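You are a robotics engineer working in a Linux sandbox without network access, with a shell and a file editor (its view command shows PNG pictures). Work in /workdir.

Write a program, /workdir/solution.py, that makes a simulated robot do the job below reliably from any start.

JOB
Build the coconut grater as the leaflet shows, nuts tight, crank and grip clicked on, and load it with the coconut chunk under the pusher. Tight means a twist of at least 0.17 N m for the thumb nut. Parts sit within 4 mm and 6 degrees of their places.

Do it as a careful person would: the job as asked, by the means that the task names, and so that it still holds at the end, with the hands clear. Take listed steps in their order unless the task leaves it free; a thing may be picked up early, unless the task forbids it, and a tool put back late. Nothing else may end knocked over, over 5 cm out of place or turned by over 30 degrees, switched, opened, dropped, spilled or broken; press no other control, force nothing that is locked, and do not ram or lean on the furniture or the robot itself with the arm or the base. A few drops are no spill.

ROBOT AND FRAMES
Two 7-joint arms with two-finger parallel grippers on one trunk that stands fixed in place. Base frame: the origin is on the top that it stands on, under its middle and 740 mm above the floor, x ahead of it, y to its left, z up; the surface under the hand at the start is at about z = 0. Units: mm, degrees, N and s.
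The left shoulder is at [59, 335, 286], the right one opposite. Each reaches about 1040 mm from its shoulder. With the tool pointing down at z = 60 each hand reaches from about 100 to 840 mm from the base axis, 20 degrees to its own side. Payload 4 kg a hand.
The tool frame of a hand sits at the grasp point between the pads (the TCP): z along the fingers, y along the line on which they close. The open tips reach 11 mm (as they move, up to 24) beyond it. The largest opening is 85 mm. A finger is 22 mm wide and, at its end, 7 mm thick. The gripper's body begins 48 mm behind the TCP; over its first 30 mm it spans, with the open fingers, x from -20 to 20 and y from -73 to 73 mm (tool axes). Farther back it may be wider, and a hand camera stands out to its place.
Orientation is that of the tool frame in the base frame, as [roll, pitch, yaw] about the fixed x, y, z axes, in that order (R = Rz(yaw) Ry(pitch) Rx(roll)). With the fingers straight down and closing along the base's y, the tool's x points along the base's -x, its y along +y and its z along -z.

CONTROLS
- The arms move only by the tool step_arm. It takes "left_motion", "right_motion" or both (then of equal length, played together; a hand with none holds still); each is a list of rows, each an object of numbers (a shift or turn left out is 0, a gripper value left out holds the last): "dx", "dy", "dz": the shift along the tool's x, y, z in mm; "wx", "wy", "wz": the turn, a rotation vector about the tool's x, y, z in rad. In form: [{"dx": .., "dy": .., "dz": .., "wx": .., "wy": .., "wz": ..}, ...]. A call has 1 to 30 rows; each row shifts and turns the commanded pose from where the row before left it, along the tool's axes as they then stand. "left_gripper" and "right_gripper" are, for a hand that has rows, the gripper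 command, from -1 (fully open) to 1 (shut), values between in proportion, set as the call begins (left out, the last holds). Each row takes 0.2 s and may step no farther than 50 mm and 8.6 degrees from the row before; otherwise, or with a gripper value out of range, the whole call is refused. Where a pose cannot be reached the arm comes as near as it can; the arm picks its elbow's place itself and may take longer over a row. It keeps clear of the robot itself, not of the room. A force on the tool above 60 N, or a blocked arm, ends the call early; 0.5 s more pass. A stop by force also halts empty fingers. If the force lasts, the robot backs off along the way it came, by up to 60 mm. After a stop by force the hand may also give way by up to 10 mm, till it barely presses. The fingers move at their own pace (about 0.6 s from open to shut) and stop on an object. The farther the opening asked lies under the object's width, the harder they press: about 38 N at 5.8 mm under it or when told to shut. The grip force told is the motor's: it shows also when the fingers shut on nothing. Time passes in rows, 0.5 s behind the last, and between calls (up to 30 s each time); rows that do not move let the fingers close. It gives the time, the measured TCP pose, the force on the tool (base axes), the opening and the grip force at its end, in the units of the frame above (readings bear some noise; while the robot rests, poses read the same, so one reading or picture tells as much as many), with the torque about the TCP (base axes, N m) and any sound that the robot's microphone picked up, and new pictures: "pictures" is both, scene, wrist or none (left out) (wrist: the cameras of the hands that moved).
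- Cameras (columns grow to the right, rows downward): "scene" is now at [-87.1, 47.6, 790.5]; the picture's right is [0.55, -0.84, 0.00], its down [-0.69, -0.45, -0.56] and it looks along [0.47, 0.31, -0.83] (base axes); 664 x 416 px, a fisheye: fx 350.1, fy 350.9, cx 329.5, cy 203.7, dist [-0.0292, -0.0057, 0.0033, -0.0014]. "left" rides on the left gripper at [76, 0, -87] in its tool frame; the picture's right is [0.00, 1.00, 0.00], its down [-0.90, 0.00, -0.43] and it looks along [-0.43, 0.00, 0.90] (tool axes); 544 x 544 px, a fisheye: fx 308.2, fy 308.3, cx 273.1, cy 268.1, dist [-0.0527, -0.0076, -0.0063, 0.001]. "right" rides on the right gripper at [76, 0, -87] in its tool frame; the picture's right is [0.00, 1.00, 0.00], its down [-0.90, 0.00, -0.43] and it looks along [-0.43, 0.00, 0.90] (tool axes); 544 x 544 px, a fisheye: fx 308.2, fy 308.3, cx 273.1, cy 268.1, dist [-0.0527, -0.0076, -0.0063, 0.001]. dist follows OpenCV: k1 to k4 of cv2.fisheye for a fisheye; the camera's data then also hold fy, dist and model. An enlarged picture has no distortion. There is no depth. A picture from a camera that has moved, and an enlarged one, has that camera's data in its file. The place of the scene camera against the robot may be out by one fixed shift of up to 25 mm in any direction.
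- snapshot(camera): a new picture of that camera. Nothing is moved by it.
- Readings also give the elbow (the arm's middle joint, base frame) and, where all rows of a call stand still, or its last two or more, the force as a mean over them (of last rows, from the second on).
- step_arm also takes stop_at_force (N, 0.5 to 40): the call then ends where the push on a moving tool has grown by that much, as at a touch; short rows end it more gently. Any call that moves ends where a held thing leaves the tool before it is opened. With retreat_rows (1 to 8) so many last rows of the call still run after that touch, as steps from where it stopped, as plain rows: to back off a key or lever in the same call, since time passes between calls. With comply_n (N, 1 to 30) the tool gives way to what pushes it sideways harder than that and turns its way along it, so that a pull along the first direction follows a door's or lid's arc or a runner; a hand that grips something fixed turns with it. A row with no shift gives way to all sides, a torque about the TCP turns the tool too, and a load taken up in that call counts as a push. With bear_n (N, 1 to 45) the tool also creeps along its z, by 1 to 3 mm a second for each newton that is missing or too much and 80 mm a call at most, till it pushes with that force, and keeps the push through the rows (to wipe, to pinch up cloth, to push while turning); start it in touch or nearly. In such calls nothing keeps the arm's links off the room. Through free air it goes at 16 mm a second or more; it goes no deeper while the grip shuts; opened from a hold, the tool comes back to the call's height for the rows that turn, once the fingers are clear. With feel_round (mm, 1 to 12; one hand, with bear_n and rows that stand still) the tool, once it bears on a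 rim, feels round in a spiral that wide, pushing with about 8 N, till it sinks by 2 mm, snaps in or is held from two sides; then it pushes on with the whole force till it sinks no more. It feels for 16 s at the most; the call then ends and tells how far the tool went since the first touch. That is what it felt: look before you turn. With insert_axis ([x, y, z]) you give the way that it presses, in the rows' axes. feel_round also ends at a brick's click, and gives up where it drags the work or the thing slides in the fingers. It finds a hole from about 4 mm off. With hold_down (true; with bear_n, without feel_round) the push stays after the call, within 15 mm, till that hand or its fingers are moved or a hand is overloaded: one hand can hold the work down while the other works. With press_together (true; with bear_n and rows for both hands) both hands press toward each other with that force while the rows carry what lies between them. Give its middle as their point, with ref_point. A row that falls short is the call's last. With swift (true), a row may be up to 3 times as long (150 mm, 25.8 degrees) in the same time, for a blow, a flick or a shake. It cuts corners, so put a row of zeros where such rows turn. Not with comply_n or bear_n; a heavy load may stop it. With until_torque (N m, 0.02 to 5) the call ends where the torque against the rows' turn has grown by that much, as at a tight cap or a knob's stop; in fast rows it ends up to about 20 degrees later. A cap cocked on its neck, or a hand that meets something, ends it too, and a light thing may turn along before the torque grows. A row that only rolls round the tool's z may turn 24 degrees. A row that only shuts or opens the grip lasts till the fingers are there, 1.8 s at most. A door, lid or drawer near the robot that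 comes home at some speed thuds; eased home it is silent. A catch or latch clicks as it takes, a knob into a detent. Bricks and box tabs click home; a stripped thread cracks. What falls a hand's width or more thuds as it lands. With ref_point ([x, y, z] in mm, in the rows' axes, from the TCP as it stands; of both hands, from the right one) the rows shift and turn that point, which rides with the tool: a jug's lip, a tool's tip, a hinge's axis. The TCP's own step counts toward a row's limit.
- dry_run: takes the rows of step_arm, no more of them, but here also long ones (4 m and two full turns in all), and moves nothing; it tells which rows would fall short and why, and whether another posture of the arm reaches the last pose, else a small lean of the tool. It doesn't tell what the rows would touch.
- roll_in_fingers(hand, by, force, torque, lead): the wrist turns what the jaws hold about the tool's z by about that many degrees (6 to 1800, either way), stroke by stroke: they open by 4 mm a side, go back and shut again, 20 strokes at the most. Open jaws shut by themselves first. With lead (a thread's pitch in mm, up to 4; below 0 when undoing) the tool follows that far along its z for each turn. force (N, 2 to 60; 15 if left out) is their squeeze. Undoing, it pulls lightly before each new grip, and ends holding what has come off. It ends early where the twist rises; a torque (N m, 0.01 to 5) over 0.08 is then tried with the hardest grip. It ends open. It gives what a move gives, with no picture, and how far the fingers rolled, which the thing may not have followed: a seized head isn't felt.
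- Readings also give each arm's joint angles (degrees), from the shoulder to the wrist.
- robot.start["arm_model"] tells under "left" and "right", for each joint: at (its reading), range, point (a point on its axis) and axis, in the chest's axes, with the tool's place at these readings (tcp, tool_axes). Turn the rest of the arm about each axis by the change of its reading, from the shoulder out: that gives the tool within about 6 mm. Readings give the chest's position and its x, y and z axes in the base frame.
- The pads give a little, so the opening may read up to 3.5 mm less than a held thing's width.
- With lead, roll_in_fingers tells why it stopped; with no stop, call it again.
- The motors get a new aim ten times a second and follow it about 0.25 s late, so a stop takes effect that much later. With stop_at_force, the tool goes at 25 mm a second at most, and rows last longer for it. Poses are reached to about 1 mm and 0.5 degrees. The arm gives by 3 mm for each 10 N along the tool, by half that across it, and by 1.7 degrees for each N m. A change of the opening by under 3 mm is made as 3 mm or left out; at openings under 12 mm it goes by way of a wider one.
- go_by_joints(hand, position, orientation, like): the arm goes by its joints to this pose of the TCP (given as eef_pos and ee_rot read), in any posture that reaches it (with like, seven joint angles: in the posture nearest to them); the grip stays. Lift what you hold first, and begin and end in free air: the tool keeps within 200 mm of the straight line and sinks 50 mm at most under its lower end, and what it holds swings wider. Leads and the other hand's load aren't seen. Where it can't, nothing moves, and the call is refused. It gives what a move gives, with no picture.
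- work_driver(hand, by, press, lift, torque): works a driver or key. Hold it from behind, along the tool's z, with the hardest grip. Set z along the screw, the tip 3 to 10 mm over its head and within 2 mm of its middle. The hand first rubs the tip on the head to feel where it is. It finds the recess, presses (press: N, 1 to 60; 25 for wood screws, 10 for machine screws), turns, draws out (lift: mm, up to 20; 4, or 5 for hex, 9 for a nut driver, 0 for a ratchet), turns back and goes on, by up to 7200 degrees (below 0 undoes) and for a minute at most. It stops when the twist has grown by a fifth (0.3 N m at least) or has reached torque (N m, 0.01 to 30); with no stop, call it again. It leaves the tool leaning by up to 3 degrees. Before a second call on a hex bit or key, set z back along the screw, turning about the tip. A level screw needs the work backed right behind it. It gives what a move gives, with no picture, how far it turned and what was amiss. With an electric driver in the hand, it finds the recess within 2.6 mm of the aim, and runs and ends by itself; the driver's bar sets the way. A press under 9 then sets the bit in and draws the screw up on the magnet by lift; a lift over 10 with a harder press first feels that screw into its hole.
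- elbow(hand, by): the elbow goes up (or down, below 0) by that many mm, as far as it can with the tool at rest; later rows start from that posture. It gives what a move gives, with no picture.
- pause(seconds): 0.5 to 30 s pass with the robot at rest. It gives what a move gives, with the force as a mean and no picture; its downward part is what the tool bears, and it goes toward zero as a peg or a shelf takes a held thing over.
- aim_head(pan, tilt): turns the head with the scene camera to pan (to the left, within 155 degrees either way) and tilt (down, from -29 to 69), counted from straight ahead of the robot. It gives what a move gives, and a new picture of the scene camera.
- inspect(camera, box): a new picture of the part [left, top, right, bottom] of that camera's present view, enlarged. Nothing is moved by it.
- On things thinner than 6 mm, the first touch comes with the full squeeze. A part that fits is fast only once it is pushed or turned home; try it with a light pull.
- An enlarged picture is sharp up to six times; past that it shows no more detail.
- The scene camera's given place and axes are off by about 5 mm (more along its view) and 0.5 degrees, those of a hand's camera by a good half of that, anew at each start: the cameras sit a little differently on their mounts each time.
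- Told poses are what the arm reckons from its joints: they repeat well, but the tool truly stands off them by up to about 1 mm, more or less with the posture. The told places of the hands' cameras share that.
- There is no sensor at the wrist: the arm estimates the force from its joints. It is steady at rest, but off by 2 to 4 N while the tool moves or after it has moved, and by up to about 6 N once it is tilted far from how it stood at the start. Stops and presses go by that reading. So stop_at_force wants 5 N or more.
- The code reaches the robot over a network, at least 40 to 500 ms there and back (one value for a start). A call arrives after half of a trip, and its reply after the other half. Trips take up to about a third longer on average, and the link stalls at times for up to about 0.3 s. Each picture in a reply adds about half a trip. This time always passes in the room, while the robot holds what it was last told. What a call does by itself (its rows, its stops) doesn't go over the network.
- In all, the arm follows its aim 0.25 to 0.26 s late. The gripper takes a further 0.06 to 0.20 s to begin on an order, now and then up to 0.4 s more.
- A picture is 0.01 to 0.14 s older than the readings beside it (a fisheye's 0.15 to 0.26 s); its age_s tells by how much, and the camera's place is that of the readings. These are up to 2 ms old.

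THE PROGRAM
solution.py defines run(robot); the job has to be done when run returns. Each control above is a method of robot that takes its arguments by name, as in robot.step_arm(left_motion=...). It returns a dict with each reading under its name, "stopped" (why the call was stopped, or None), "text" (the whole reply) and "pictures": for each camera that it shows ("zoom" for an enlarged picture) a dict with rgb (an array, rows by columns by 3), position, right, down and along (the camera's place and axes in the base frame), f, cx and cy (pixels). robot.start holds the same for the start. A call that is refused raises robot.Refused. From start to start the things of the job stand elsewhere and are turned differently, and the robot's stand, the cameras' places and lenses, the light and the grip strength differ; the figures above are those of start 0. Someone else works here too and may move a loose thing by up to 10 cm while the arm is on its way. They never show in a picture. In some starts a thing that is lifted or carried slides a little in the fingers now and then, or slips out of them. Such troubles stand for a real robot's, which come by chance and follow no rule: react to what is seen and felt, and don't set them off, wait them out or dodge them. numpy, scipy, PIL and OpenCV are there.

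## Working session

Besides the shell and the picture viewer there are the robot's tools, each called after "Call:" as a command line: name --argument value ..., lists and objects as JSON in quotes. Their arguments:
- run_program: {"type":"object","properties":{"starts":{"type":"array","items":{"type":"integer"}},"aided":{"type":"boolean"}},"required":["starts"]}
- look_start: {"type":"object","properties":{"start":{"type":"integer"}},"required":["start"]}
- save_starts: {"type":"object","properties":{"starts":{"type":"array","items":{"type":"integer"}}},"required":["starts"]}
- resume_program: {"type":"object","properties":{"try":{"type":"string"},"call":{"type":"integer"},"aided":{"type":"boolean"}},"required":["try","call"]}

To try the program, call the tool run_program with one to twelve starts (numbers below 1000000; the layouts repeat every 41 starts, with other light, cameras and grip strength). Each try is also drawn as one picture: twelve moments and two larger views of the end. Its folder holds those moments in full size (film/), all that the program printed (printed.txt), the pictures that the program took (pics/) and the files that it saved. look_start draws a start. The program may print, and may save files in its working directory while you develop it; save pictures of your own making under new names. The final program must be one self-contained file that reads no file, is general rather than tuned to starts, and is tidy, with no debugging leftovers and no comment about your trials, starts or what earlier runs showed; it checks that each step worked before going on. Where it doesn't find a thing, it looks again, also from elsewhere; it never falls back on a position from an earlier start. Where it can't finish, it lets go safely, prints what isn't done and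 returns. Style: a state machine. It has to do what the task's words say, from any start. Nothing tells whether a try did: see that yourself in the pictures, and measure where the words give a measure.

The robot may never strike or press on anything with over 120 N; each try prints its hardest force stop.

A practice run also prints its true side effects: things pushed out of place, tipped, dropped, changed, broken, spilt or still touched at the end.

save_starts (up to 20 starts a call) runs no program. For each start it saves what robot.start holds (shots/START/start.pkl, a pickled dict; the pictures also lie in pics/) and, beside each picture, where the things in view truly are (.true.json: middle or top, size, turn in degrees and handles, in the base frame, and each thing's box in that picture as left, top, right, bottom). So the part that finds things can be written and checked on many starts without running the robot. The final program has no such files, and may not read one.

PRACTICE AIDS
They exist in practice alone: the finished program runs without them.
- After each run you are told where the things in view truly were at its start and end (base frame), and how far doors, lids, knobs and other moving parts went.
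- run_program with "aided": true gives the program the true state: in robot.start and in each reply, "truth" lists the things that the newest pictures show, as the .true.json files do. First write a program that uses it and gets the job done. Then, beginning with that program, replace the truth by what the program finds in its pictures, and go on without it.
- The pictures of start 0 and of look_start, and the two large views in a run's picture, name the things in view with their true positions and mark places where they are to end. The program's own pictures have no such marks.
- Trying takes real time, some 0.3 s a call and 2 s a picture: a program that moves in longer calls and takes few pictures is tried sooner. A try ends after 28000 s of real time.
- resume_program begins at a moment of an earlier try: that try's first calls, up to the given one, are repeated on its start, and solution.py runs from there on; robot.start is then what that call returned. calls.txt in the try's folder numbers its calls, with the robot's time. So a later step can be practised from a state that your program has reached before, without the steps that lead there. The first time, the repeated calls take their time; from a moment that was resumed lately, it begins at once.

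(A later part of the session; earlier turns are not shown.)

```bash
cd /workdir; cat src/k_job.py
```

```text
# ----------------------------------------------------------------------------
# The job, as a state machine.
# ----------------------------------------------------------------------------

class State(Enum):
    START = auto()
    SURVEY = auto()
    SEARCH = auto()
    STUDY = auto()
    CHOOSE = auto()
    APPROACH = auto()
    GRASP = auto()
    SHIFT_BASE = auto()
    LIFT = auto()
    CARRY = auto()
    SET_DOWN = auto()
    STEADY = auto()
    ALIGN = auto()
    INSERT = auto()
    SCREW = auto()
    CLICK = auto()
    RELEASE = auto()
    VERIFY = auto()
    GO_TO_CRANK = auto()
    TURN_CRANK = auto()
    RECOVER = auto()
    FINISH = auto()
    DONE = auto()


class Job:
    MOST_MISHAPS = 30
    NUT_TORQUE = 0.24

    def __init__(self, robot):
        self.scene = Scene()
        self.body = Body(robot, self.scene)
        self.scout = Scout(self.body, self.scene)
        self.link, self.arms = self.body.link, self.body.arms
        self.part = self.plan = self.home = self.free_force = self.base_goal = self.helper = None
        self.plans = []
        self.mishaps = self.turnings = 0

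    def run(self, state=State.START):
        while state is not State.DONE:
            try:
                state = getattr(self, state.name.lower())()
            except Exception as mishap:
                print(f'{state.name.lower()}: {mishap}')
                self.mishaps += 1
                excess = self.mishaps - self.MOST_MISHAPS
                state = State.RECOVER if excess < 4 else State.FINISH if excess < 7 else State.DONE
        left = [part.kind.label for part in self.scene.parts if not part.fitted]
        print('Not done: ' + ', '.join(left) if left else 'The grater is built and loaded.')

    @property
    def arm(self):
        return self.plan.arm

    # ----- What the states share -----

    def sight(self, view, part, guess, spread, laden=False):
        """Looks for a part near a guess, if laden with all that is fitted on it; tells how well it matches."""
        group, kind = (self.scene.group(part), self.scene.appearance(part)) if laden else ([part], part.kind)
        frame = guess if part.fitted and part.host else None
        found, score = locate([self.scene.screened(view, *group)], kind.shape, guess, spread, frame)
        if score > 0.55 * part.kind.par:
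            self.scene.move(part, found)
        return score / part.kind.par

    def sight_seated(self, view, part, slack=0.0):
        """Looks for a fitted part within its play on its seat; the crank may also stand at another angle."""
        spread = (*np.maximum(part.play[:5], slack), 0 if part.kind.turned else max(part.play[5], slack))
        if part.swings and not self.sight_swing(view, part):
            return 0.0
        return self.sight(view, part, part.target @ turn(Z, part.swung if part.swings else 0), spread, True)

    def sight_swing(self, view, crank):
        """Looks for the crank's handle at every angle that it may have; tells whether one of them stands out."""
        shape = self.scene.appearance(crank).shape.about(self.scene.grip.peg_middle, 38)
        view = self.scene.screened(view, *self.scene.group(crank))
        tried = [locate([view], shape, T, (0.8, 0.8, 1.2, 0, 0, 4), T, seeds=1) for T in crank.swing_range()]
        found, score = max(tried, key=lambda entry: entry[1])
        clear = score > max(0.45, *(other + 0.1 for T, other in tried if gap(T, found)[1] > 18))
        if clear:
            self.scene.move(crank, found)
        return clear

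    def sight_peg(self, arm, part):
        """Looks closely at the peg that the part goes onto, and sets the host by it; tells how well it matches."""
        host = part.host
        view = arm.look(apply(host.pose, part.peg_middle + part.peg * np.array([X, -X, Y, -Y, Z, -Z])))
        freedom = ((0.6, 0.6, 1.2, 0, 0, 2), host.pose) if host.swings else ((1.5, 1.5, 0.4, 0, 0, 0), None)
        found, score = locate([self.scene.screened(view, host)], host.kind.shape.about(part.peg_middle, part.peg), host.pose, *freedom)
        if score > 0.5:
            self.scene.move(host, found)
        return score

    def sight_hold(self, view):
        """Finds how the part lies in the fingers; tells whether that is still near enough to the grasp meant."""
        part, arm = self.part, self.arm
        if not self.holding():
            raise Mishap(f'the {part.kind.label} has left the fingers')
        part.pose = arm.tool @ part.held
        view = self.scene.screened(view, part)
        pinch = arm.tool @ shift(0, 0, tip_reach(arm.width) - 8)
        found, score = locate([view], part.kind.shape, part.pose, (1.5, 0.7, 1, 1, 2, 1), pinch)
        if score < 0.85 * part.kind.par:
            slid, better = locate([view], part.kind.shape, part.pose, (6, 0.7, 7, 1, 17, 1), pinch, seeds=6)
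            found = slid if better > score + 0.08 else found
        if part.kind.tip:
            tipped, score = locate([view], part.kind.shape.about(*part.kind.tip), found, (0.15, 0.7, 0.15, 0.7, 5, 0.7), pinch)
            found = tipped if score > 0.6 else found
        part.pose, part.held = found, inverse(arm.tool) @ found
        arm.load = cover(part.kind.solids, part.held)
        distance, angle = gap(pinch, found @ self.plan.grasp.tool @ inverse(arm.tool) @ pinch)
        return distance < 4.5 and angle < 9

    def holding(self):
        return self.arm.width > max(self.plan.grasp.width - 4, 2) and self.arm.reading('grip_force') > 5

    def let_go(self):
        """Opens the fingers where they are and draws them back."""
        arm, tool = self.arm, self.arm.tool
        arm.follow(paced(arm.aim, tool, 4) + [tool])
        arm.set_jaws(self.plan.grasp.opening)
        self.part.held, arm.load, arm.way_out = None, np.zeros((0, 4)), [tool @ LOOK]
        arm.glide(tool @ shift(0, 0, -30), stride=10)
        arm.glide(tool @ LOOK)
        arm.way_out = []

    def let_go_of_chute(self):
        if self.helper:
            arm, grasp, self.helper = self.helper.arm, self.helper.grasp, None
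            tool = self.scene.hood.ideal @ grasp.tool
            if gap(arm.tool, tool)[0] < 15:
                arm.follow(paced(arm.aim, tool, 4) + [tool])
            arm.set_jaws(grasp.opening)
            arm.back_out()

    def push_on(self, most):
        """Pushes the part one step harder, giving way to the sides and rocking it so that it cannot jam.

        Tells whether the push is still under the most, and the part's seat has not given way.
        """
        part, arm, way = self.part, self.arm, self.part.inward
        force = arm.force - self.free_force
        push = -force @ way
        if push > most or (arm.tool - self.home)[:3, 3] @ way > 13:
            return False
        sideways = force + push * way
        sideways *= 0.2 * max(1 - 3 / max(np.linalg.norm(sideways), 1), 0)
        aim = pose(arm.aim[:3, 3] + 2.5 * way + sideways, (self.home @ inverse(arm.tool) @ arm.aim)[:3, :3])
        pivot, sway = part.held @ shift(0, 0, part.travel / 2), np.radians(np.clip(push / 8, 0, 3))
        rocks = [aim @ pivot @ from_twist(sway * np.array([0, 0, 0, c, 0.5 * s, 1.5 * s])) @ inverse(pivot)
                 for c, s, _ in map(level, range(0, 361, 45))]
        return not arm.follow([aim] + (rocks if push > 10 else []) + [aim] * 3)

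    def lead_round(self):
        """Leads the crank's handle round to where it hangs, and on by as much as a stiff crank lags behind."""
        arm, crank, offsets = self.arm, self.scene.grip.host, handle_arc(self.scene.grip)
        arc = [moved(arm.aim, offset - offsets[0]) for offset in offsets]
        rows = [T for A, B in zip(arc, arc[1:]) for T in paced(A, B, 4.5)]
        if not arm.follow(rows + rows[-1:], stop_at_force=35) and self.holding():
            onward = unit(offsets[-1] - offsets[-2])
            beyond = moved(arm.aim, onward * np.clip(-arm.force @ onward - 1.5, 0, 10))
            arm.follow(paced(arm.aim, beyond, 3) + [beyond])
            self.scene.move(crank, crank.pose @ turn(Z, -crank.swung))

    def lose(self, part):
        part.lost, self.scout.sightings = True, []

    def fail(self, what):
        self.part.failures.append((self.arm.side, self.plan.grasp))
        raise Mishap(f'the {self.part.kind.label} {what}')

    # ----- Finding the parts -----

    def start(self):
        """Parks the arms, finds how their cameras sit, and from them the table's edges."""
        ys = [arm.tool[1, 3] for arm in self.arms]
        self.scene.furnish(np.linspace(min(-425, ys[1] - 90), max(442, ys[0] + 90), 6), np.full(6, 490.0))
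        if not self.body.park_both():
            raise Mishap('the arms find no way to their rests')
        for arm in self.arms:
            if arm.width < OPEN - 2:
                arm.set_jaws(OPEN)
            if not (arm.calibrate() or arm.calibrate()):
                print(f'the {arm.side} camera is used as told')
        self.scene.furnish(*table_edges([self.scout.overview(arm) for arm in self.arms]))
        return State.SURVEY

    def survey(self):
        """Looks over the whole table for the parts, and for how high everything else stands."""
        overviews = [self.scout.look_over(target, 470, Z) for target in self.scene.lookouts]
        if sum(overview is not None for overview in overviews) < 5:
            raise Mishap('the table cannot be looked over')
        self.scene.heights = heights([overview for overview in overviews if overview], self.scene.area)
        self.scout.assign()
        return State.CHOOSE

    def search(self):
        """Looks for a missing part: where it was last, on the plate, then all over the table, from above and aslant."""
        scene, scout = self.scene, self.scout
        part = next(part for part in scene.parts if part.lost)
        slants = [Z, apply(turn(X, 30), Z), apply(turn(X, -30), Z)]
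        places, first = scene.lookouts, []
        if part.pose is not None:
            last = np.append(part.middle[:2], 20)
            places = sorted(places, key=lambda place: np.linalg.norm(place - last))
            first = [partial(scout.look_over, last, 420, slant, True) for slant in slants[:2]]
        looks = [partial(scout.look_over, place, 430, slant, part.pose is not None or slant is not Z)
                 for slant in slants for place in places]
        if first and scene.base.known:
            sides = [partial(scout.look_over_plate, scene.base.pose[:3, :3] @ (0.3, side, 1.4)) for side in (-1, 1)]
            looks = sides + looks if np.linalg.norm(last - scene.base.middle) < 230 else looks + sides
        for look in first + looks:
            if scout.assign():
                return State.CHOOSE
            look()
        return State.CHOOSE if scout.assign() else State.FINISH

    def study(self):
        doubtful = [part for part in self.scene.parts if part.doubtful]
        part = min(doubtful, key=lambda p: min(np.linalg.norm(arm.tool[:3, 3] - p.middle) + 200 * arm.resting for arm in self.arms))
        if not self.scout.study(part):
            self.scene.decoys.append(Sighting(part.kind, part.pose))
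            part.lost = True
            self.scene.sort_clutter()
        part.doubtful, part.rivals = False, []
        return State.CHOOSE

    # ----- Fetching -----

    def errands(self):
        """The parts that might be fetched next, the most pressing first."""
        scene, due = self.scene, self.scene.due
        if due is scene.parts[1] and not scene.base.checked:
            self.base_goal = better_base(scene, self.arms) if scene.base.moves < 2 else None
            scene.base.checked = True
        if self.base_goal is not None:
            yield from in_the_way(scene, self.base_goal)
            yield scene.base
            self.base_goal = None
        for part in scene.parts:
            if not part.fitted and part is not due and not part.checked and cornered(scene, part, self.arms):
                yield part
        yield due
        yield from blockers(scene, due, self.arms)

    def choose(self):
        if any(part.doubtful for part in self.scene.parts):
            return State.STUDY
        if any(part.lost for part in self.scene.parts):
            return State.SEARCH
        grip = self.scene.grip
        askew, tries = (4, 4) if grip.fitted else (10, 2)
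        if grip.host.fitted and abs(grip.host.swung) > askew and self.turnings < tries:
            return State.GO_TO_CRANK
        for part in self.errands() if self.scene.due else ():
            self.plans = Planner(self.scene, part, self.arms).fetch_plans()
            if self.plans:
                self.part = part
                return State.APPROACH
        return State.FINISH

    def approach(self):
        for self.plan in self.plans:
            if self.body.reach(self.arm, self.plan.first):
                return State.GRASP
            self.part.failures.append((self.arm.side, self.plan.grasp))
        raise Mishap(f'there is no way to the {self.part.kind.label}')

    def grasp(self):
        """Closes in on the part in two steps, looking before each, and grips it."""
        part, arm, grasp = self.part, self.arm, self.plan.grasp
        arm.set_jaws(grasp.opening)
        arm.way_out = [arm.tool]
        for slack, least in ((4, 0.66), (1.2, 0.55)):
            if self.sight(arm.look(part.corners()), part, part.pose, on_table(part.kind, part.pose, slack, 1.3 * slack)) < least:
                self.lose(part)
                self.fail('is not where it was')
            tool = part.pose @ self.plan.turned @ grasp.tool
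            if slack > 2:
                arm.glide(tool @ shift(0, 0, -45))
        if arm.feel(tool, 10) and gap(arm.tool, tool)[0] > 2:
            self.lose(part)
            self.fail('or something beside it met the fingers')
        arm.set_jaws(grasp.width - 3 if part.kind.delicate else 0)
        if not self.holding():
            arm.follow([arm.aim] * 2)
        if not self.holding() or arm.width > grasp.width + 4:
            self.lose(part)
            self.fail('is not between the fingers')
        if part is self.scene.base:
            return State.SHIFT_BASE
        arm.way_out = [drawn_out(part, arm.aim)]
        part.pose = part.pose @ self.plan.turned
        part.held = inverse(arm.tool) @ part.pose
        arm.load = cover(part.kind.solids, part.held)
        return State.LIFT

    def shift_base(self):
        """Slides the base a little, to where there is room for the crank."""
        base, arm = self.part, self.arm
        goal = self.base_goal @ inverse(base.pose) @ arm.aim
        arm.follow(paced(arm.aim, moved(arm.aim, 3 * Z), 2) + paced(moved(arm.aim, 3 * Z), moved(goal, 3 * Z), 4) + [goal] * 2)
        self.scene.move(base, self.base_goal)
        self.base_goal, base.doubtful = None, True
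        base.moves += 1
        self.let_go()
        for part in self.scene.parts:
            part.checked = False
        return State.CHOOSE

    def lift(self):
        top = self.arm.way_out[0]
        self.arm.glide(between(self.arm.aim, top, [0.2])[0], stride=8)
        self.arm.glide(top)
        self.arm.way_out = []
        return State.CARRY

    def carry(self):
        """Takes the part over its seat, or over a free spot if it has to be gripped anew."""
        part, arm, grasp = self.part, self.arm, self.plan.grasp
        firm = self.sight_hold(arm.look(part.corners(arm.tool @ part.held)))
        fitting = grasp.fitting and firm and part.misses < 4 and self.scene.base.known and self.mishaps < self.MOST_MISHAPS
        for plan in Planner(self.scene, part, self.arms).carry_plans(arm, replace(grasp, tool=inverse(part.held), fitting=fitting)):
            if self.body.reach(arm, plan.first):
                self.plan = replace(plan, grasp=grasp)
                return State.SET_DOWN if plan.spot is not None else State.STEADY if plan.helper else State.ALIGN
        raise Mishap(f'there is no way to carry the {part.kind.label}')

    def set_down(self):
        part, arm = self.part, self.arm
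        before = part.held
        self.sight_hold(arm.look(part.corners(arm.tool @ part.held)))
        if gap(before, part.held)[1] > 8:
            return State.CARRY
        spot = self.plan.spot @ self.plan.turned
        tool = spot @ inverse(part.held)
        arm.way_out = [arm.tool]
        arm.glide(moved(tool, 25 * Z))
        arm.feel(moved(tool, -2 * Z), 7, 3.5)
        part.pose, part.checked, part.misses = spot, False, 0
        part.moves += 1
        self.let_go()
        if self.sight(arm.look(part.corners()), part, spot, on_table(part.kind, spot, 6, 10)) < 0.66:
            self.lose(part)
        return State.CHOOSE if self.mishaps < self.MOST_MISHAPS and part.moves < 10 else State.FINISH

    # ----- Fitting -----

    def steady(self):
        """The other hand grips the chute, which squares the grater's head, and bears down on it."""
        plan, base = self.plan.helper, self.scene.base
        arm = plan.arm
        if not self.body.travel(arm, plan.first):
            self.fail('leaves the other hand no way to the chute')
        arm.set_jaws(plan.grasp.opening)
        self.sight_base(arm)
        tool = self.scene.hood.ideal @ plan.grasp.tool
        self.helper, arm.way_out = plan, [arm.tool]
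        arm.glide(tool @ shift(0, 0, -45))
        if arm.feel(tool, 10) and gap(arm.tool, tool)[0] > 4:
            raise Mishap('the fingers met the chute')
        arm.set_jaws(0)
        if abs(arm.width - plan.grasp.width) > 4:
            raise Mishap('the chute is not between the fingers')
        arm.follow([moved(tool, -depth * Z) for depth in (2, 4, 6, 8, 8)])
        return State.TURN_CRANK if self.part.fitted else State.ALIGN

    def sight_base(self, arm):
        """Checks that the grater stands where it did, and follows it if it has slid; tells how well it matches."""
        base = self.scene.base
        view = arm.look(base.corners())
        merit = self.sight(view, base, base.pose, base.play)
        if merit < 0.55 and self.sight(view, base, base.pose, (12, 12, 0, 0, 0, 6), True) > 0.55:
            merit = self.sight(view, base, base.pose, base.play)
        return merit

    def align(self):
        """Finds how the part lies in the fingers and, from there or from close by, where its seat is."""
        part, arm, host, other = self.part, self.arm, self.part.host, self.body.other(self.arm)
        held, target, hover = part.held, part.target, arm.aim
        if not self.sight_hold(arm.look(part.corners(arm.tool @ held))) or gap(held, part.held)[1] > 5:
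            self.let_go_of_chute()
            return State.CARRY
        merits = [1.0 if self.helper else self.sight_base(arm)]
        if part.peg:
            arm.way_out = [hover]
            arm.glide(peek(arm, part, self.scene.around() + self.scene.built() + arm_solids(other, other.joints)))
            part.pose = arm.tool @ part.held
        view = arm.look(np.concatenate([host.extent(), part.corners(part.target)]))
        merits += [self.sight_seated(view, p) for p in host.lineage[1:]]
        merits.append(self.sight(view, host, host.pose, (0.7, 0.7, 0.3, 0.3, 0.3, 0 if host.kind.turned else 0.7)))
        if part.peg:
            self.sight_peg(arm, part)
            arm.glide(hover)
        if max(merits) < 0.55:
            self.lose(self.scene.base)
            raise Mishap('the grater is not where it was')
        if gap(target, part.target)[0] > 15:
            raise Mishap(f'the {host.kind.label} has moved')
        return State.INSERT

    def insert(self):
        """Feels the part into its seat; after two misses it aims a little to one side."""
        part, arm, way, base = self.part, self.arm, self.part.inward, self.scene.base
        aside = swing(Z, way)[:3, :3] @ level(137.5 * len(part.failures)) * (1.2 if part.misses > 1 else 0)
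        turned = self.plan.turned @ turn(Z, STROKE if part.fastening == 'screws' else 0)

        def path():
            self.home = moved(part.target @ turned @ inverse(part.held), aside)
            return fit_path(part, self.home)[:3]

        hover, before, end = path()
        arm.way_out = [hover]
        arm.glide(before)
        arm.way_out = [before, hover]
        if part.host is base:
            stood, part.pose = base.pose, arm.tool @ part.held
            if self.sight_base(arm) < 0.45 or gap(stood, base.pose)[0] > 8:
                raise Mishap('the base has moved')
            _, before, end = path()
        self.link.heard, self.free_force = '', arm.force
        near, beyond = moved(end, -3 * way), moved(end, (0 if part.fastening == 'drops' else 4) * way)
        rows = paced(arm.aim, before, 3) + paced(before, near, 2.5 if part.fastening == 'screws' else 3.5) + paced(near, beyond, 1.2)
        arm.follow(rows, stop_at_force=8)
        short = (end - arm.tool)[:3, 3] @ way
        if not self.holding() or short > {'screws': 8, 'clicks': 6}.get(part.fastening, 5):
            part.misses += 1
            self.fail(f'stopped {short:.0f} mm short of its seat')
        if part.fastening == 'rests' and short > 0:
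            arm.follow(paced(arm.aim, moved(arm.aim, (short + 0.5) * way), 1.5))
        return {'screws': State.SCREW, 'clicks': State.CLICK}.get(part.fastening, State.RELEASE)

    def screw(self):
        """Runs the nut down in light strokes that slip when it is snug, then tightens it to a measured twist."""
        part, arm, opening = self.part, self.arm, self.plan.grasp.width + 8
        height = (self.home - arm.tool)[:3, 3] @ part.inward
        square = moved(part.target @ self.plan.turned @ self.plan.grasp.tool, -part.inward * (height - 1.5))

        def at(*shares):
            return [square @ turn(Z, STROKE * share) for share in shares]

        arm.follow(paced(arm.aim, *at(-1), 2) + at(-1, -2 / 3, -1 / 3, 0, 1 / 3, 2 / 3, 1))
        for strokes in (43, 8, 8, 16):
            for _ in range(strokes):
                arm.follow(between(arm.aim, *at(-1), (0, 1 / 3, 2 / 3, 1)), opening)
                arm.follow(at(-1, -1 / 3, 1 / 3, 1), self.plan.grasp.width - 2.5)
            arm.follow(at(1, 1 / 3, -1 / 3, -1, -1), opening)
            reply = self.link.call('roll_in_fingers', hand=arm.side, by=1.7 * STROKE, torque=self.NUT_TORQUE, lead=1)
            arm.aim = arm.tool
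            tight = 'rose to the torque' in reply['text']
            if tight:
                break
        arm.glide(*at(0))
        if not tight:
            self.let_go()
            part.pose = moved(part.target, -part.inward * height)
            self.fail('does not get tight')
        return State.RELEASE

    def click(self):
        """Pushes harder step by step until the part snaps on; the grip then leads the crank to where it hangs."""
        part, arm = self.part, self.arm
        for _ in range(22):
            if 'snap' in self.link.heard or not self.push_on(46):
                break
        arm.follow(paced(arm.aim, self.home, 4) + [self.home] * 2)
        if 'snap' not in self.link.heard and not arm.feel(moved(self.home, -9 * part.inward), 8, 2):
            part.misses += 2
            self.fail('does not click on')
        if part.host.swings and 1.5 < abs(part.host.swung) < 15:
            self.lead_round()
        return State.RELEASE

    def release(self):
        self.part.pose = self.part.target @ (self.plan.turned if self.part.swings else np.eye(4))
        self.let_go()
        self.part.fitted = True
        self.let_go_of_chute()
        return State.VERIFY

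    def seated(self, view):
        """Tells whether the picture shows the part on its seat."""
        part = self.part
        for p in part.host.lineage[1:]:
            self.sight_seated(view, p)
        return self.sight_seated(view, part, 1.5) > 0.6 and gap(part.pose, part.target)[0] < part.slack

    def verify(self):
        """Looks whether the part is on its seat: from where the hand is, then from above, then aslant."""
        part, arm = self.part, self.arm
        rise = 8 if part.fastening == 'drops' else 1.5
        for slant in (None, Z, *(part.host.pose[:3, :3] @ unit((1, side, rise)) for side in (1, -1))):
            arm = arm if slant is None else self.body.see(part.middle, 290, [slant])
            if arm and self.seated(arm.look(np.concatenate([part.extent(), part.host.extent()]))):
                return State.CHOOSE
        part.fitted = False
        self.lose(part)
        self.fail('is not on its seat')

    def go_to_crank(self):
        self.part = self.scene.grip.host
        self.turnings += 1
        for self.plan in Planner(self.scene, self.part, self.arms).swing_plans():
            if self.body.reach(self.arm, self.plan.first):
                return State.STEADY
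        return State.CHOOSE

    def turn_crank(self):
        """Takes the crank by its handle and leads it round till it hangs."""
        grip, crank, arm, grasp = self.scene.grip, self.part, self.arm, self.plan.grasp
        swung = crank.swung
        arm.set_jaws(grasp.opening)
        if self.seated(arm.look(np.concatenate([crank.extent(), crank.host.extent()]))) and abs(crank.swung - swung) < 10:
            tool = pose(grip.target[:3, 3], grip.ideal[:3, :3]) @ self.plan.turned @ grasp.tool
            arm.way_out = [arm.tool]
            arm.glide(tool @ shift(0, 0, -40))
            arm.feel(tool, 10)
            arm.set_jaws(grasp.width - 4)
            if self.holding():
                self.lead_round()
            self.let_go()
            self.seated(arm.look(np.concatenate([crank.extent(), crank.host.extent()])))
        self.let_go_of_chute()
        return State.CHOOSE

    # ----- Mishaps, and the end -----

    def recover(self):
        """Gets the hands clear, and goes on with what is still held or else with a fresh look."""
        part = self.part
        for arm in self.arms:
            arm.aim = arm.tool
        if self.scene.heights is None:
            return State.START if self.mishaps < 3 else State.FINISH
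        if part and part.held is not None and not self.holding():
            part.pose = moved(self.arm.tool @ part.held, -(self.arm.tool[2, 3] - 20) * Z)
            part.held, self.arm.load = None, np.zeros((0, 4))
            self.lose(part)
        if self.plan:
            if part.held is None:
                self.arm.set_jaws(self.plan.grasp.opening)
            if not self.arm.back_out() and part.held is not None:
                self.part.pose = self.arm.tool @ part.held
                self.let_go()
            self.let_go_of_chute()
        if part and part.held is not None:
            return State.CARRY
        return State.CHOOSE if self.mishaps < self.MOST_MISHAPS else State.FINISH

    def finish(self):
        """Lowers what is still held till it touches down, lets go of everything and parks the arms."""
        self.let_go_of_chute()
        if self.part and self.part.held is not None:
            self.arm.feel(moved(self.arm.tool, -self.arm.tool[2, 3] * Z), 7)
            self.let_go()
        self.body.park_both()
        return State.DONE


def run(robot):
    Job(robot).run()
```

```bash
cd /workdir; cat src/e_room.py src/f_arm.py src/g_plan.py
```

```text
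# ----------------------------------------------------------------------------
# The arms' kinematics, and the room that they must keep clear of.
# ----------------------------------------------------------------------------

class Chain:
    """One arm's joints. Angles are in radians here; everything works on whole batches."""

    SWIVELS = np.radians([0, 20, -20, 45, -45, 75, -75, 110, -110])
    LINKS = [(1, 3, t, 58) for t in (0.45, 0.7)] + [(1, 3, 1.0, 66)] + \
            [(3, 5, t, 57) for t in (0.25, 0.5, 0.75)] + [(3, 5, 1.0, 62)] + [(5, 6, t, 52) for t in (0.35, 0.7)]

    def __init__(self, start, side):
        model, chest = start['arm_model'][side], np.array(start['chest position'])
        self.limits = np.radians(model['range'])
        self.points, self.axes = np.array(model['point']) + chest, unit(model['axis'])
        self.tool = pose(np.array(model['tcp']) + chest, Rotation.from_matrix(np.array(model['tool_axes']).T).as_matrix())
        tools, points, axes = self.forward(-np.radians([model['at']]))
        self.tool, self.points, self.axes = tools[0], points[0], axes[0]
        self.signs = np.sign(self.axes[np.arange(7), [2, 1, 2, 1, 2, 1, 2]])
        self.radii = np.array([link[3] for link in self.LINKS], float)

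    def forward(self, joints):
        """Tool poses, and a point and the direction of each joint's axis."""
        count = len(joints)
        rotation, offset = np.tile(np.eye(3), (count, 1, 1)), np.zeros((count, 3))
        points, axes = np.zeros((count, 7, 3)), np.zeros((count, 7, 3))
        for k in range(7):
            points[:, k], axes[:, k] = rotation @ self.points[k] + offset, rotation @ self.axes[k]
            cross = np.cross(np.eye(3), self.axes[k])
            angle = joints[:, k, None, None]
            rotation = rotation @ (np.eye(3) + np.sin(angle) * cross + (1 - np.cos(angle)) * (cross @ cross))
            offset = points[:, k] - rotation @ self.points[k]
        tools = np.tile(np.eye(4), (count, 1, 1))
        tools[:, :3, :3], tools[:, :3, 3] = rotation @ self.tool[:3, :3], rotation @ self.tool[:3, 3] + offset
        return tools, points, axes

    def seeds(self, targets):
        """Rough postures for each target: every swivel of the elbow, with the wrist bent either way."""
        heights = self.points[:, 2]
        upper, fore, hand = heights[3] - heights[1], heights[5] - heights[3], self.tool[2, 3] - heights[5]
        index, swivel = (a.ravel() for a in np.meshgrid(np.arange(len(targets)), self.SWIVELS))
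        wrist = targets[index, :3, 3] - hand * targets[index, :3, 2] - self.points[1]
        bend = np.arccos(np.clip(((wrist ** 2).sum(1) - upper ** 2 - fore ** 2) / (2 * upper * fore), -1, 1))
        vx, vy, vz = fore * np.sin(bend) * np.cos(swivel), fore * np.sin(bend) * np.sin(swivel), upper + fore * np.cos(bend)
        lean = np.arccos(np.clip(wrist[:, 2] / np.hypot(vx, vz), -1, 1)) - np.arctan2(vx, vz)
        pan = np.arctan2(wrist[:, 1], wrist[:, 0]) - np.arctan2(vy, vx * np.cos(lean) + vz * np.sin(lean))
        forearm = (Rotation.from_euler('ZYZ', np.stack([pan, lean, swivel], 1))
                   * Rotation.from_rotvec(bend[:, None] * Y)).as_matrix()
        rest = forearm.transpose(0, 2, 1) @ targets[index, :3, :3] @ self.tool[:3, :3].T
        a, b, c = np.arctan2(rest[:, 1, 2], rest[:, 0, 2]), np.arccos(np.clip(rest[:, 2, 2], -1, 1)), np.arctan2(rest[:, 2, 1], -rest[:, 2, 0])
        joints = np.concatenate([np.stack([pan, lean, swivel, bend, a, b, c], 1),
                                 np.stack([pan, lean, swivel, bend, a + np.pi, -b, c + np.pi], 1)])
        joints = (joints * self.signs + np.pi) % (2 * np.pi) - np.pi
        usable = self.margin(joints) > 0
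        return np.tile(index, 2)[usable], joints[usable]

    def track(self, joints, targets, rounds=4):
        """Moves postures to their targets with the least joint motion; tells which arrive."""
        for _ in range(rounds + 1):
            tools, points, axes = self.forward(joints)
            twist = Rotation.from_matrix(targets[:, :3, :3] @ tools[:, :3, :3].transpose(0, 2, 1)).as_rotvec()
            miss = np.concatenate([(targets[:, :3, 3] - tools[:, :3, 3]) / 300, twist], 1)
            if np.abs(miss).max() < 0.002:
                break
            columns = np.concatenate([np.cross(axes, tools[:, None, :3, 3] - points) / 300, axes], 2)
            step = columns @ np.linalg.solve(columns.transpose(0, 2, 1) @ columns + 2e-3 * np.eye(6), miss[..., None])
            joints = joints + np.clip(step[..., 0], -0.4, 0.4)
        return joints, np.abs(miss).max(1) < 0.01, self.link_spheres(points)

    def link_spheres(self, points):
        return np.stack([points[:, a] + t * (points[:, b] - points[:, a]) for a, b, t, _ in self.LINKS], 1)

    def margin(self, joints):
        """Degrees left before the nearest joint limit."""
        return np.degrees(np.minimum(joints - self.limits[:, 0], self.limits[:, 1] - joints).min(-1))

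    def strain(self, joints):
        """A price for postures near limits or with the wrist straight, and for a swivelled arm."""
        room = np.degrees(np.minimum(joints - self.limits[:, 0], self.limits[:, 1] - joints))
        angles = np.degrees(np.abs(joints))
        return ((np.maximum((30, 20, 30, 15, 30, 18, 30) - room, 0) / 8) ** 2).sum(-1) \
            + (np.maximum(25 - angles[..., 5], 0) / 10) ** 2 \
            + (np.maximum(-np.degrees(joints[..., 1]) * self.signs[1] - 20, 0) / 8) ** 2 \
            + (angles[..., 2] / 70) ** 2 + (angles[..., 4] / 100) ** 2 + (angles[..., 0] / 120) ** 2


class Solids:
    """Boxes, rods and balls, for the distance of spheres from them."""

    def __init__(self, entries=(), balls=()):
        self.entries, self.balls = list(entries), list(balls)

    def add(self, T, solids):
        self.entries += [(T @ shift(*middle), half, radius) for middle, half, radius in solids]
        return self

    def __add__(self, other):
        return Solids(self.entries + other.entries, self.balls + other.balls)

    def hulls(self):
        """The corners of a convex body round each solid."""
        signs = np.array([(a, b, c) for a in (-1, 1) for b in (-1, 1) for c in (-1, 1)])
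        prism = np.array([level(angle) + c * Z for angle in range(0, 360, 30) for c in (-1, 1)])
        return [apply(T, half * (prism if radius else signs)) for T, half, radius in self.entries] \
            + [ball[:3] + ball[3] * prism for ball in self.balls]

    def clearance(self, centres, radii, far=60.0):
        """For each batch of spheres (batches, spheres, 3), the least distance to any solid."""
        least = np.full(len(centres), float(far))
        if not len(centres):
            return least
        centres = centres.astype(np.float32)
        low, high = centres.min(1) - radii.max() - far, centres.max(1) + radii.max() + far
        for T, half, radius in self.entries:
            extent = np.abs(T[:3, :3]) @ half
            near = np.flatnonzero(((high > T[:3, 3] - extent) & (low < T[:3, 3] + extent)).all(1))
            if not len(near):
                continue
            local = np.abs((centres[near] - T[:3, 3].astype(np.float32)) @ T[:3, :3].astype(np.float32))
            if radius:
                across = np.hypot(local[..., 0], local[..., 1]) - radius
            else:
                a, b = local[..., 0] - half[0], local[..., 1] - half[1]
                across = np.hypot(np.maximum(a, 0), np.maximum(b, 0)) + np.minimum(np.maximum(a, b), 0)
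            along = local[..., 2] - half[2]
            distance = np.hypot(np.maximum(across, 0), np.maximum(along, 0)) + np.minimum(np.maximum(across, along), 0)
            least[near] = np.minimum(least[near], (distance - radii).min(1))
        for ball in self.balls:
            near = np.flatnonzero(((high > ball[:3] - ball[3]) & (low < ball[:3] + ball[3])).all(1))
            distance = np.linalg.norm(centres[near] - ball[:3].astype(np.float32), axis=2) - ball[3]
            least[near] = np.minimum(least[near], (distance - radii).min(1))
        return least


def cover(solids, T):
    """Spheres that roughly cover a part's solids, in the frame in which the part has pose T."""
    balls = []
    for middle, half, round_radius in solids:
        radius = max(half.min(), 6.0)
        spans = [np.linspace(-r, r, math.ceil(r / radius) + 1) if r > 0.5 else [0] for r in half - radius]
        points = np.stack(np.meshgrid(*spans), -1).reshape(-1, 3).astype(float)
        if round_radius > radius:
            points[:, :2] /= np.maximum(np.linalg.norm(points[:, :2], axis=1, keepdims=True) / (round_radius - radius), 1)
        balls += [(*p, 1.15 * radius) for p in apply(T, points + middle)]
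    return np.array(balls)


def crowding(clearance, wanted):
    """A price that rises as the clearance falls short of the one wanted, without bound at a touch."""
    return np.where(clearance > 0, 3 * np.maximum(1 - clearance / wanted, 0) ** 2, np.inf)


# ----------------------------------------------------------------------------
# Moving an arm and looking through its camera.
# ----------------------------------------------------------------------------

class Link:
    """The robot and its latest readings."""

    def __init__(self, robot):
        self.robot, self.readings = robot, dict(robot.start)
        self.heard = ''

    def call(self, control, **arguments):
        reply = getattr(self.robot, control)(**arguments)
        self.readings.update(reply)
        self.heard += ' '.join(line for line in reply['text'].splitlines() if line.startswith('heard'))
        return reply


def between(A, B, shares):
    """Poses on the straight way from A to B."""
    twist = to_twist(inverse(A) @ B)
    return [A @ from_twist(share * twist) for share in shares]


def eased(A, B, stride):
    """Rows of at most stride mm and a few degrees from A to B, starting and ending gently."""
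    distance, angle = gap(A, B)
    count = math.ceil(max(distance / stride, angle / 4.5, 1e-3))
    weights = np.array([0.5] + [1.0] * (count - 1) + [0.35, 0.15])
    return between(A, B, np.cumsum(weights) / weights.sum())


def paced(A, B, stride):
    count = math.ceil(max(gap(A, B)[0] / stride, gap(A, B)[1] / 3, 1e-3))
    return between(A, B, np.arange(1, count + 1) / count)


class Arm:
    def __init__(self, link, side):
        self.link, self.side = link, side
        self.chain = Chain(link.readings, side)
        self.aim = self.tool
        self.lens = View(link.readings['pictures'][side])
        self.camera = inverse(self.tool) @ self.lens.told
        self.mount = np.eye(4)
        self.load = np.zeros((0, 4))
        self.way_out, self.shunned, self.balked = [], [], None
        self.rest = np.radians([0, -15, 0, 68, 0, 92, 0]) * self.chain.signs

    def reading(self, name):
        return np.array(self.link.readings[f'{self.side}_{name}'], float)

    @property
    def tool(self):
        return pose(self.reading('eef_pos'), Rotation.from_euler('xyz', self.reading('ee_rot'), degrees=True).as_matrix())

    @property
    def joints(self):
        return np.radians(self.reading('joint angles'))

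    @property
    def width(self):
        return float(np.clip(self.reading('grip_width'), 0, OPEN))

    @property
    def force(self):
        return self.reading('wrist_force')

    @property
    def resting(self):
        return bool(np.abs(self.joints - self.rest).max() < 0.2)

    def tool_at(self, joints):
        return self.chain.forward(joints[None])[0][0]

    def spheres(self):
        return np.concatenate([hand_spheres(self.width), self.load])

    def shuns(self, tools):
        """Tells which poses of the tool are like one that the robot has refused to go to."""
        like = np.zeros(tools.shape[:-2], bool)
        for T in self.shunned:
            like |= (np.linalg.norm((tools - T)[..., :3, 3], axis=-1) < 25) & ((tools * T)[..., :3, :3].sum((-1, -2)) > 2.93)
        return like

    def screens(self):
        """The triangles of the gripper, in its own frame."""
        return np.concatenate([linkage(self.width), Shape(pads(self.width)).triangles])

    def follow(self, poses, width=None, **options):
        """Goes through the poses, one a row. Tells why the arm was stopped, if it was."""
        if width is not None:
            options[f'{self.side}_gripper'] = float(np.clip(1 - 2 * width / OPEN, -1, 1))
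        for first in range(0, len(poses), 30):
            rows = []
            for T in poses[first:first + 30]:
                twist = to_twist(inverse(self.aim) @ T).round(7)
                rows.append(dict(zip(('dx', 'dy', 'dz', 'wx', 'wy', 'wz'), twist.tolist())))
                self.aim = T
            stopped = self.link.call('step_arm', **{f'{self.side}_motion': rows}, **options)['stopped']
            if stopped:
                self.aim = self.tool
                return stopped
        return None

    def glide(self, *targets, stride=28.0, width=None):
        """Goes through free air, straight from target to target."""
        poses = [T for A, B in zip((self.aim, *targets), targets) for T in eased(A, B, stride)]
        stopped = self.follow(poses + poses[-1:], width)
        if stopped or gap(self.tool, targets[-1])[0] > 4:
            self.aim = self.tool
            raise Mishap(f'the {self.side} arm did not get through')

    def feel(self, target, force, stride=5.0):
        """Goes slowly toward the target; tells whether something stopped it."""
        return bool(self.follow(paced(self.aim, target, stride), stop_at_force=force))

    def set_jaws(self, width):
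        self.follow([self.aim] * 3, width)

    def back_out(self):
        """Goes gently back along the way that the hand came in by."""
        self.aim, targets, self.way_out = self.tool, self.way_out, []
        return not any(self.feel(target, 25) for target in targets)

    def go(self, goal, more_legs=0):
        """Goes straight to a posture by the joints, in legs so short that the robot keeps to that way."""
        start, self.balked = self.joints, None
        count = math.ceil((np.abs(goal - start) / np.radians((40, 40, 40, 40, 40, 40, 80))).max()) + more_legs
        for joints in np.linspace(start, goal, count + 1)[1:]:
            T = self.tool_at(joints)
            angles = Rotation.from_matrix(T[:3, :3]).as_euler('xyz', degrees=True)
            try:
                stopped = self.link.call('go_by_joints', hand=self.side, position=T[:3, 3].tolist(),
                                         orientation=angles.tolist(), like=np.degrees(joints).tolist())['stopped']
            except self.link.robot.Refused:
                self.balked = joints
                return False
            self.aim = self.tool
            if stopped:
                raise Mishap(f'the {self.side} arm was stopped on its way')
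            if np.abs(self.joints - joints).max() > 0.2:
                return False
        return True

    def look(self, points):
        """An enlarged picture that holds these points."""
        self.lens.pose = self.tool @ self.camera @ self.mount
        pixels = np.clip(self.lens.project(points), 0, self.lens.size - 1)
        side = int(np.clip(np.ptp(pixels, axis=0).max() + 24, 110, self.lens.size.min()))
        corner = np.clip((pixels.min(0) + pixels.max(0) - side) // 2, 0, self.lens.size - side).astype(int)
        reply = self.link.call('inspect', camera=self.side, box=[*corner.tolist(), *(corner + side).tolist()])
        return self.view(reply['pictures']['zoom'])

    def look_wide(self):
        return self.view(self.link.call('snapshot', camera=self.side)['pictures'][self.side])

    def view(self, picture):
        view = View(picture, self.mount)
        view.screens = apply(self.tool, self.screens())
        return view

    def calibrate(self):
        """Finds how the camera sits on the hand from where it sees the open pads, with their rubber faces."""
        width, self.mount = float(self.reading('grip_width')), np.eye(4)
        views = [self.look(apply(self.tool, pad.vertices)) for pad in pads(width)]
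        shape, camera = Shape(pads(width, (0.4, 1.95, 7.1))), views[0].told
        for view in views:
            view.screens = np.zeros((0, 3, 3))
        seen, _ = locate(views, shape, self.tool, (2.5, 2.5, 4.5, 0, 0, 0), camera, seeds=5)
        local = inverse(camera) @ self.tool
        sights = [(view, shape, lambda values: camera @ from_twist(values) @ local) for view in views]
        error, score = fit(sights, (3, 3, 5, 0.005, 0.005, 0.005), (0.7, 0.5, 0.35, 0.35),
                           to_twist(inverse(camera) @ seen @ inverse(local)))
        if score > 0.6:
            self.mount = inverse(from_twist(error))
        return score > 0.6


class Mishap(Exception):
    """Something did not go as planned."""


# ----------------------------------------------------------------------------
# Postures for a path of the tool, and the way from posture to posture.
# ----------------------------------------------------------------------------

@dataclass
class Postures:
    """Postures from which an arm can follow paths: which path, the joints at its ends, the price."""
    path: np.ndarray
    first: np.ndarray
    last: np.ndarray
    price: np.ndarray


def sweep(paths, stride=14.0):
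    """Paths (count, keys, 4, 4) with poses added between their keys, which differ little in turn."""
    legs = []
    for k in range(paths.shape[1] - 1):
        A, B = paths[:, k, None], paths[:, k + 1, None]
        count = math.ceil(np.linalg.norm((B - A)[..., :3, 3], axis=-1).max() / stride) + 1
        legs.append(A + np.linspace(0, 1, count)[:, None, None] * (B - A))
    return np.concatenate(legs, 1)


def placed(spheres, tools):
    return spheres[:, :3] @ np.swapaxes(tools[..., :3, :3], -1, -2) + tools[..., None, :3, 3]


def room_for(paths, spheres, solids):
    """The least clearance of spheres that ride along each path."""
    centres = placed(spheres, sweep(paths))
    return solids.clearance(centres.reshape(-1, len(spheres), 3), spheres[:, 3], 25).reshape(len(paths), -1).min(1)


def above_table(paths, spheres):
    return (placed(spheres, paths)[..., 2] - spheres[:, 3]).min((1, 2))


def arm_clearance(chain, tools, links, solids):
    """How far the links are from the room and the table, and the hand from the upper arm."""
    hand = placed(np.array([(0, 0, -20, 0), (0, 0, -120, 0), (70, 0, -130, 0)]), tools)
    own = np.linalg.norm(hand[:, :, None] - links[:, None, :3], axis=3).min((1, 2)) - 125
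    return np.minimum.reduce([solids.clearance(links, chain.radii), (links[..., 2] - chain.radii).min(1), own])


def postures(arm, paths, prices, solids, most):
    """Finds and prices the postures for the cheapest paths."""
    chain, prices = arm.chain, np.where(arm.shuns(paths).any(1), np.inf, prices)
    chosen = np.argsort(prices)[:most]
    chosen = chosen[np.isfinite(prices[chosen])]
    if not len(chosen):
        return Postures(chosen, np.zeros((0, 7)), np.zeros((0, 7)), np.zeros(0))
    index, joints = chain.seeds(paths[chosen, 0])
    path, first, price = chosen[index], None, np.zeros(len(index))
    for k in range(paths.shape[1] if len(path) else 0):
        joints, arrived, links = chain.track(joints, paths[path, k])
        here = chain.strain(joints) + crowding(arm_clearance(chain, paths[path, k], links, solids) - 8, 45)
        price = np.maximum(price, np.where(arrived & (chain.margin(joints) > 6), here, np.inf))
        first = joints if first is None else first
    good = np.isfinite(price)
    return Postures(path[good], (joints if first is None else first)[good], joints[good], price[good] + prices[path[good]])


def effort(a, b):
    """A price for the joint travel from each of the postures a to each of b."""
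    return (np.abs(a[:, None] - b) * (1.0, 1.0, 0.8, 0.8, 0.4, 0.5, 0.25)).sum(2) * 0.3


def leg_prices(arm, starts, ends, solids):
    """Prices moves of the joints from starts to ends; one that the robot would not make directly is barred."""
    chain, spheres = arm.chain, arm.spheres()
    count = int(np.clip(np.abs(ends - starts).max() * 10, 8, 30))
    shares = np.linspace(0, 1, count)[:, None]
    joints = starts[:, None] + shares * (ends - starts)[:, None]
    tools, points, _ = chain.forward(joints.reshape(-1, 7))
    centres = placed(spheres, tools)
    clearance = np.minimum.reduce([solids.clearance(centres, spheres[:, 3]), (centres[..., 2] - spheres[:, 3]).min(1),
                                   arm_clearance(chain, tools, chain.link_spheres(points), solids)])
    clearance = clearance.reshape(len(starts), count)
    at_ends = clearance[:, :1] + shares.T * (clearance[:, -1:] - clearance[:, :1])
    needed = np.minimum(at_ends - 5, 20)
    way = tools[:, :3, 3].reshape(len(starts), count, 3)
    stray = np.linalg.norm(way - (way[:, :1] + shares * (way[:, -1:] - way[:, :1])), axis=2).max(1)
    sink = np.minimum(way[:, 0, 2], way[:, -1, 2]) - way[..., 2].min(1)
    price = 1 + 0.3 * np.abs(ends - starts).max(1) + 6 * (np.maximum(1 - clearance / 50, 0) ** 2).mean(1)
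    return np.where((clearance > needed).all(1) & (stray < 170) & (sink < 35), price, np.inf)


def waypoints(arm, start, goal):
    """Postures between two others, with the hand raised or drawn toward the free middle of the room."""
    chain = arm.chain
    shares = np.linspace(0, 1, 5)[:, None]
    joints = start + shares * (goal - start)
    tools = chain.forward(joints)[0]
    line = tools[0, :3, 3] + shares * (tools[-1, :3, 3] - tools[0, :3, 3])
    middle = np.array([360, 0.45 * chain.points[0, 1], 430])
    raised = np.column_stack([line[:, :2], np.maximum(line[:, 2] + 90, 350)])
    targets = np.tile(tools, (3, 1, 1))
    targets[:, :3, 3] = np.concatenate([raised, (raised + middle) / 2, np.tile(middle, (5, 1))])
    found, arrived, _ = chain.track(np.tile(joints, (3, 1)), targets, 8)
    found = np.concatenate([joints[1:-1], found[arrived]])
    return found[chain.margin(found) > 8]


def route(arm, start, goal, solids):
    """The postures by which the arm gets from start to goal, or None."""
    if leg_prices(arm, start[None], goal[None], solids)[0] < 3.2:
        return [goal]
    nodes = np.concatenate([start[None], waypoints(arm, start, goal), goal[None]])
    prices = np.full((len(nodes),) * 2, np.inf)
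    prices[0, 1:] = leg_prices(arm, np.tile(start, (len(nodes) - 1, 1)), nodes[1:], solids)
    prices[1:-1, -1] = leg_prices(arm, nodes[1:-1], np.tile(goal, (len(nodes) - 2, 1)), solids)
    if min(prices[0, -1], (prices[0] + prices[:, -1]).min()) > 6:
        for k in range(1, len(nodes) - 1):
            prices[k, 1:-1] = leg_prices(arm, np.tile(nodes[k], (len(nodes) - 2, 1)), nodes[1:-1], solids)
    totals, before = dijkstra(np.where(np.isfinite(prices), prices, 0), indices=0, return_predecessors=True)
    if not np.isfinite(totals[-1]):
        return None
    way = [len(nodes) - 1]
    while before[way[0]] > 0:
        way.insert(0, before[way[0]])
    return list(nodes[way])


def room_toward(arm, ends, solids, begin=0.0):
    """The room that the arm keeps on short straight moves of its tool, from a share of the way on."""
    joints, arrived, links = arm.chain.track(np.tile(arm.joints, (len(ends), 1)), ends, 6)
    paths, spheres = np.stack([arm.tool + begin * (ends - arm.tool), ends], 1), arm.spheres()
    room = np.minimum.reduce([room_for(paths, spheres, solids), above_table(paths, spheres),
                              arm_clearance(arm.chain, ends, links, solids)])
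    return np.where(arrived & (arm.chain.margin(joints) > 6), room, -np.inf)


def peek(arm, part, solids):
    """A pose close by from which the camera sees the host's peg, past the fingers and the part in them."""
    middle = part.host.pose @ shift(*part.peg_middle) @ swing(Z, part.way)
    spots = apply(middle, [12 * level(a) + z * part.travel * Z for a in range(0, 360, 45) for z in (-0.5, 0, 0.5)])
    screens = np.concatenate([arm.screens(), apply(part.held, part.kind.shape.triangles)])
    offsets = np.array([(x, y, 0) for x in (0, -30, -60) for y in (0, 35, -35, 70, -70)])
    tools = np.array([arm.tool @ shift(*offset) for offset in offsets])
    room = room_toward(arm, tools, solids)
    merit = np.where(room >= min(room[0], 8) - 1, -0.001 * np.linalg.norm(offsets, axis=1), -np.inf)
    for k, T in enumerate(tools):
        camera = T @ arm.camera
        ray = middle[:3, 3] - camera[:3, 3]
        merit[k] += unhidden(apply(inverse(T), spots), arm.camera[:3, 3], screens).mean() \
            - 0.003 * angle_between(ray, -Z) - (angle_between(ray, camera[:3, 2]) > 40)
    return tools[merit.argmax()]


def vantages(arm, target, distance, slants):
    """Tool poses from which the camera sees a point clear of the fingers, priced by how far off the slants they are."""
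    ways = [Z] + [apply(turn(level(a), tilt), Z) for tilt in (15, 30, 45, 58) for a in range(0, 360, 30)]
    tools = [tool_pose(target + distance * way, -way, level(roll)) @ turn(X, -19) @ inverse(arm.camera)
             for way in ways for roll in range(0, 360, 45)]
    return np.array(tools), np.repeat([(min(angle_between(way, s) for s in slants) / 15) ** 2 for way in ways], 8)


def arm_solids(arm, *all_joints, margin=0.0):
    """The room that an arm takes up in these postures."""
    chain = arm.chain
    hand = np.array([(0, 0, -5, 36), (0, 34, -62, 40), (0, -34, -62, 40), (0, 0, -115, 52), (0, 0, -160, 52),
                     (85, 0, -104, 32), (64, 0, -158, 52)], float)
    tools, points, _ = chain.forward(np.array(all_joints))
    centres = np.concatenate([chain.link_spheres(points), placed(hand, tools)], 1)
    radii = np.concatenate([chain.radii, hand[:, 3]]) + margin
    return Solids(balls=[np.append(centre, radius) for posture in centres for centre, radius in zip(posture, radii)])
```

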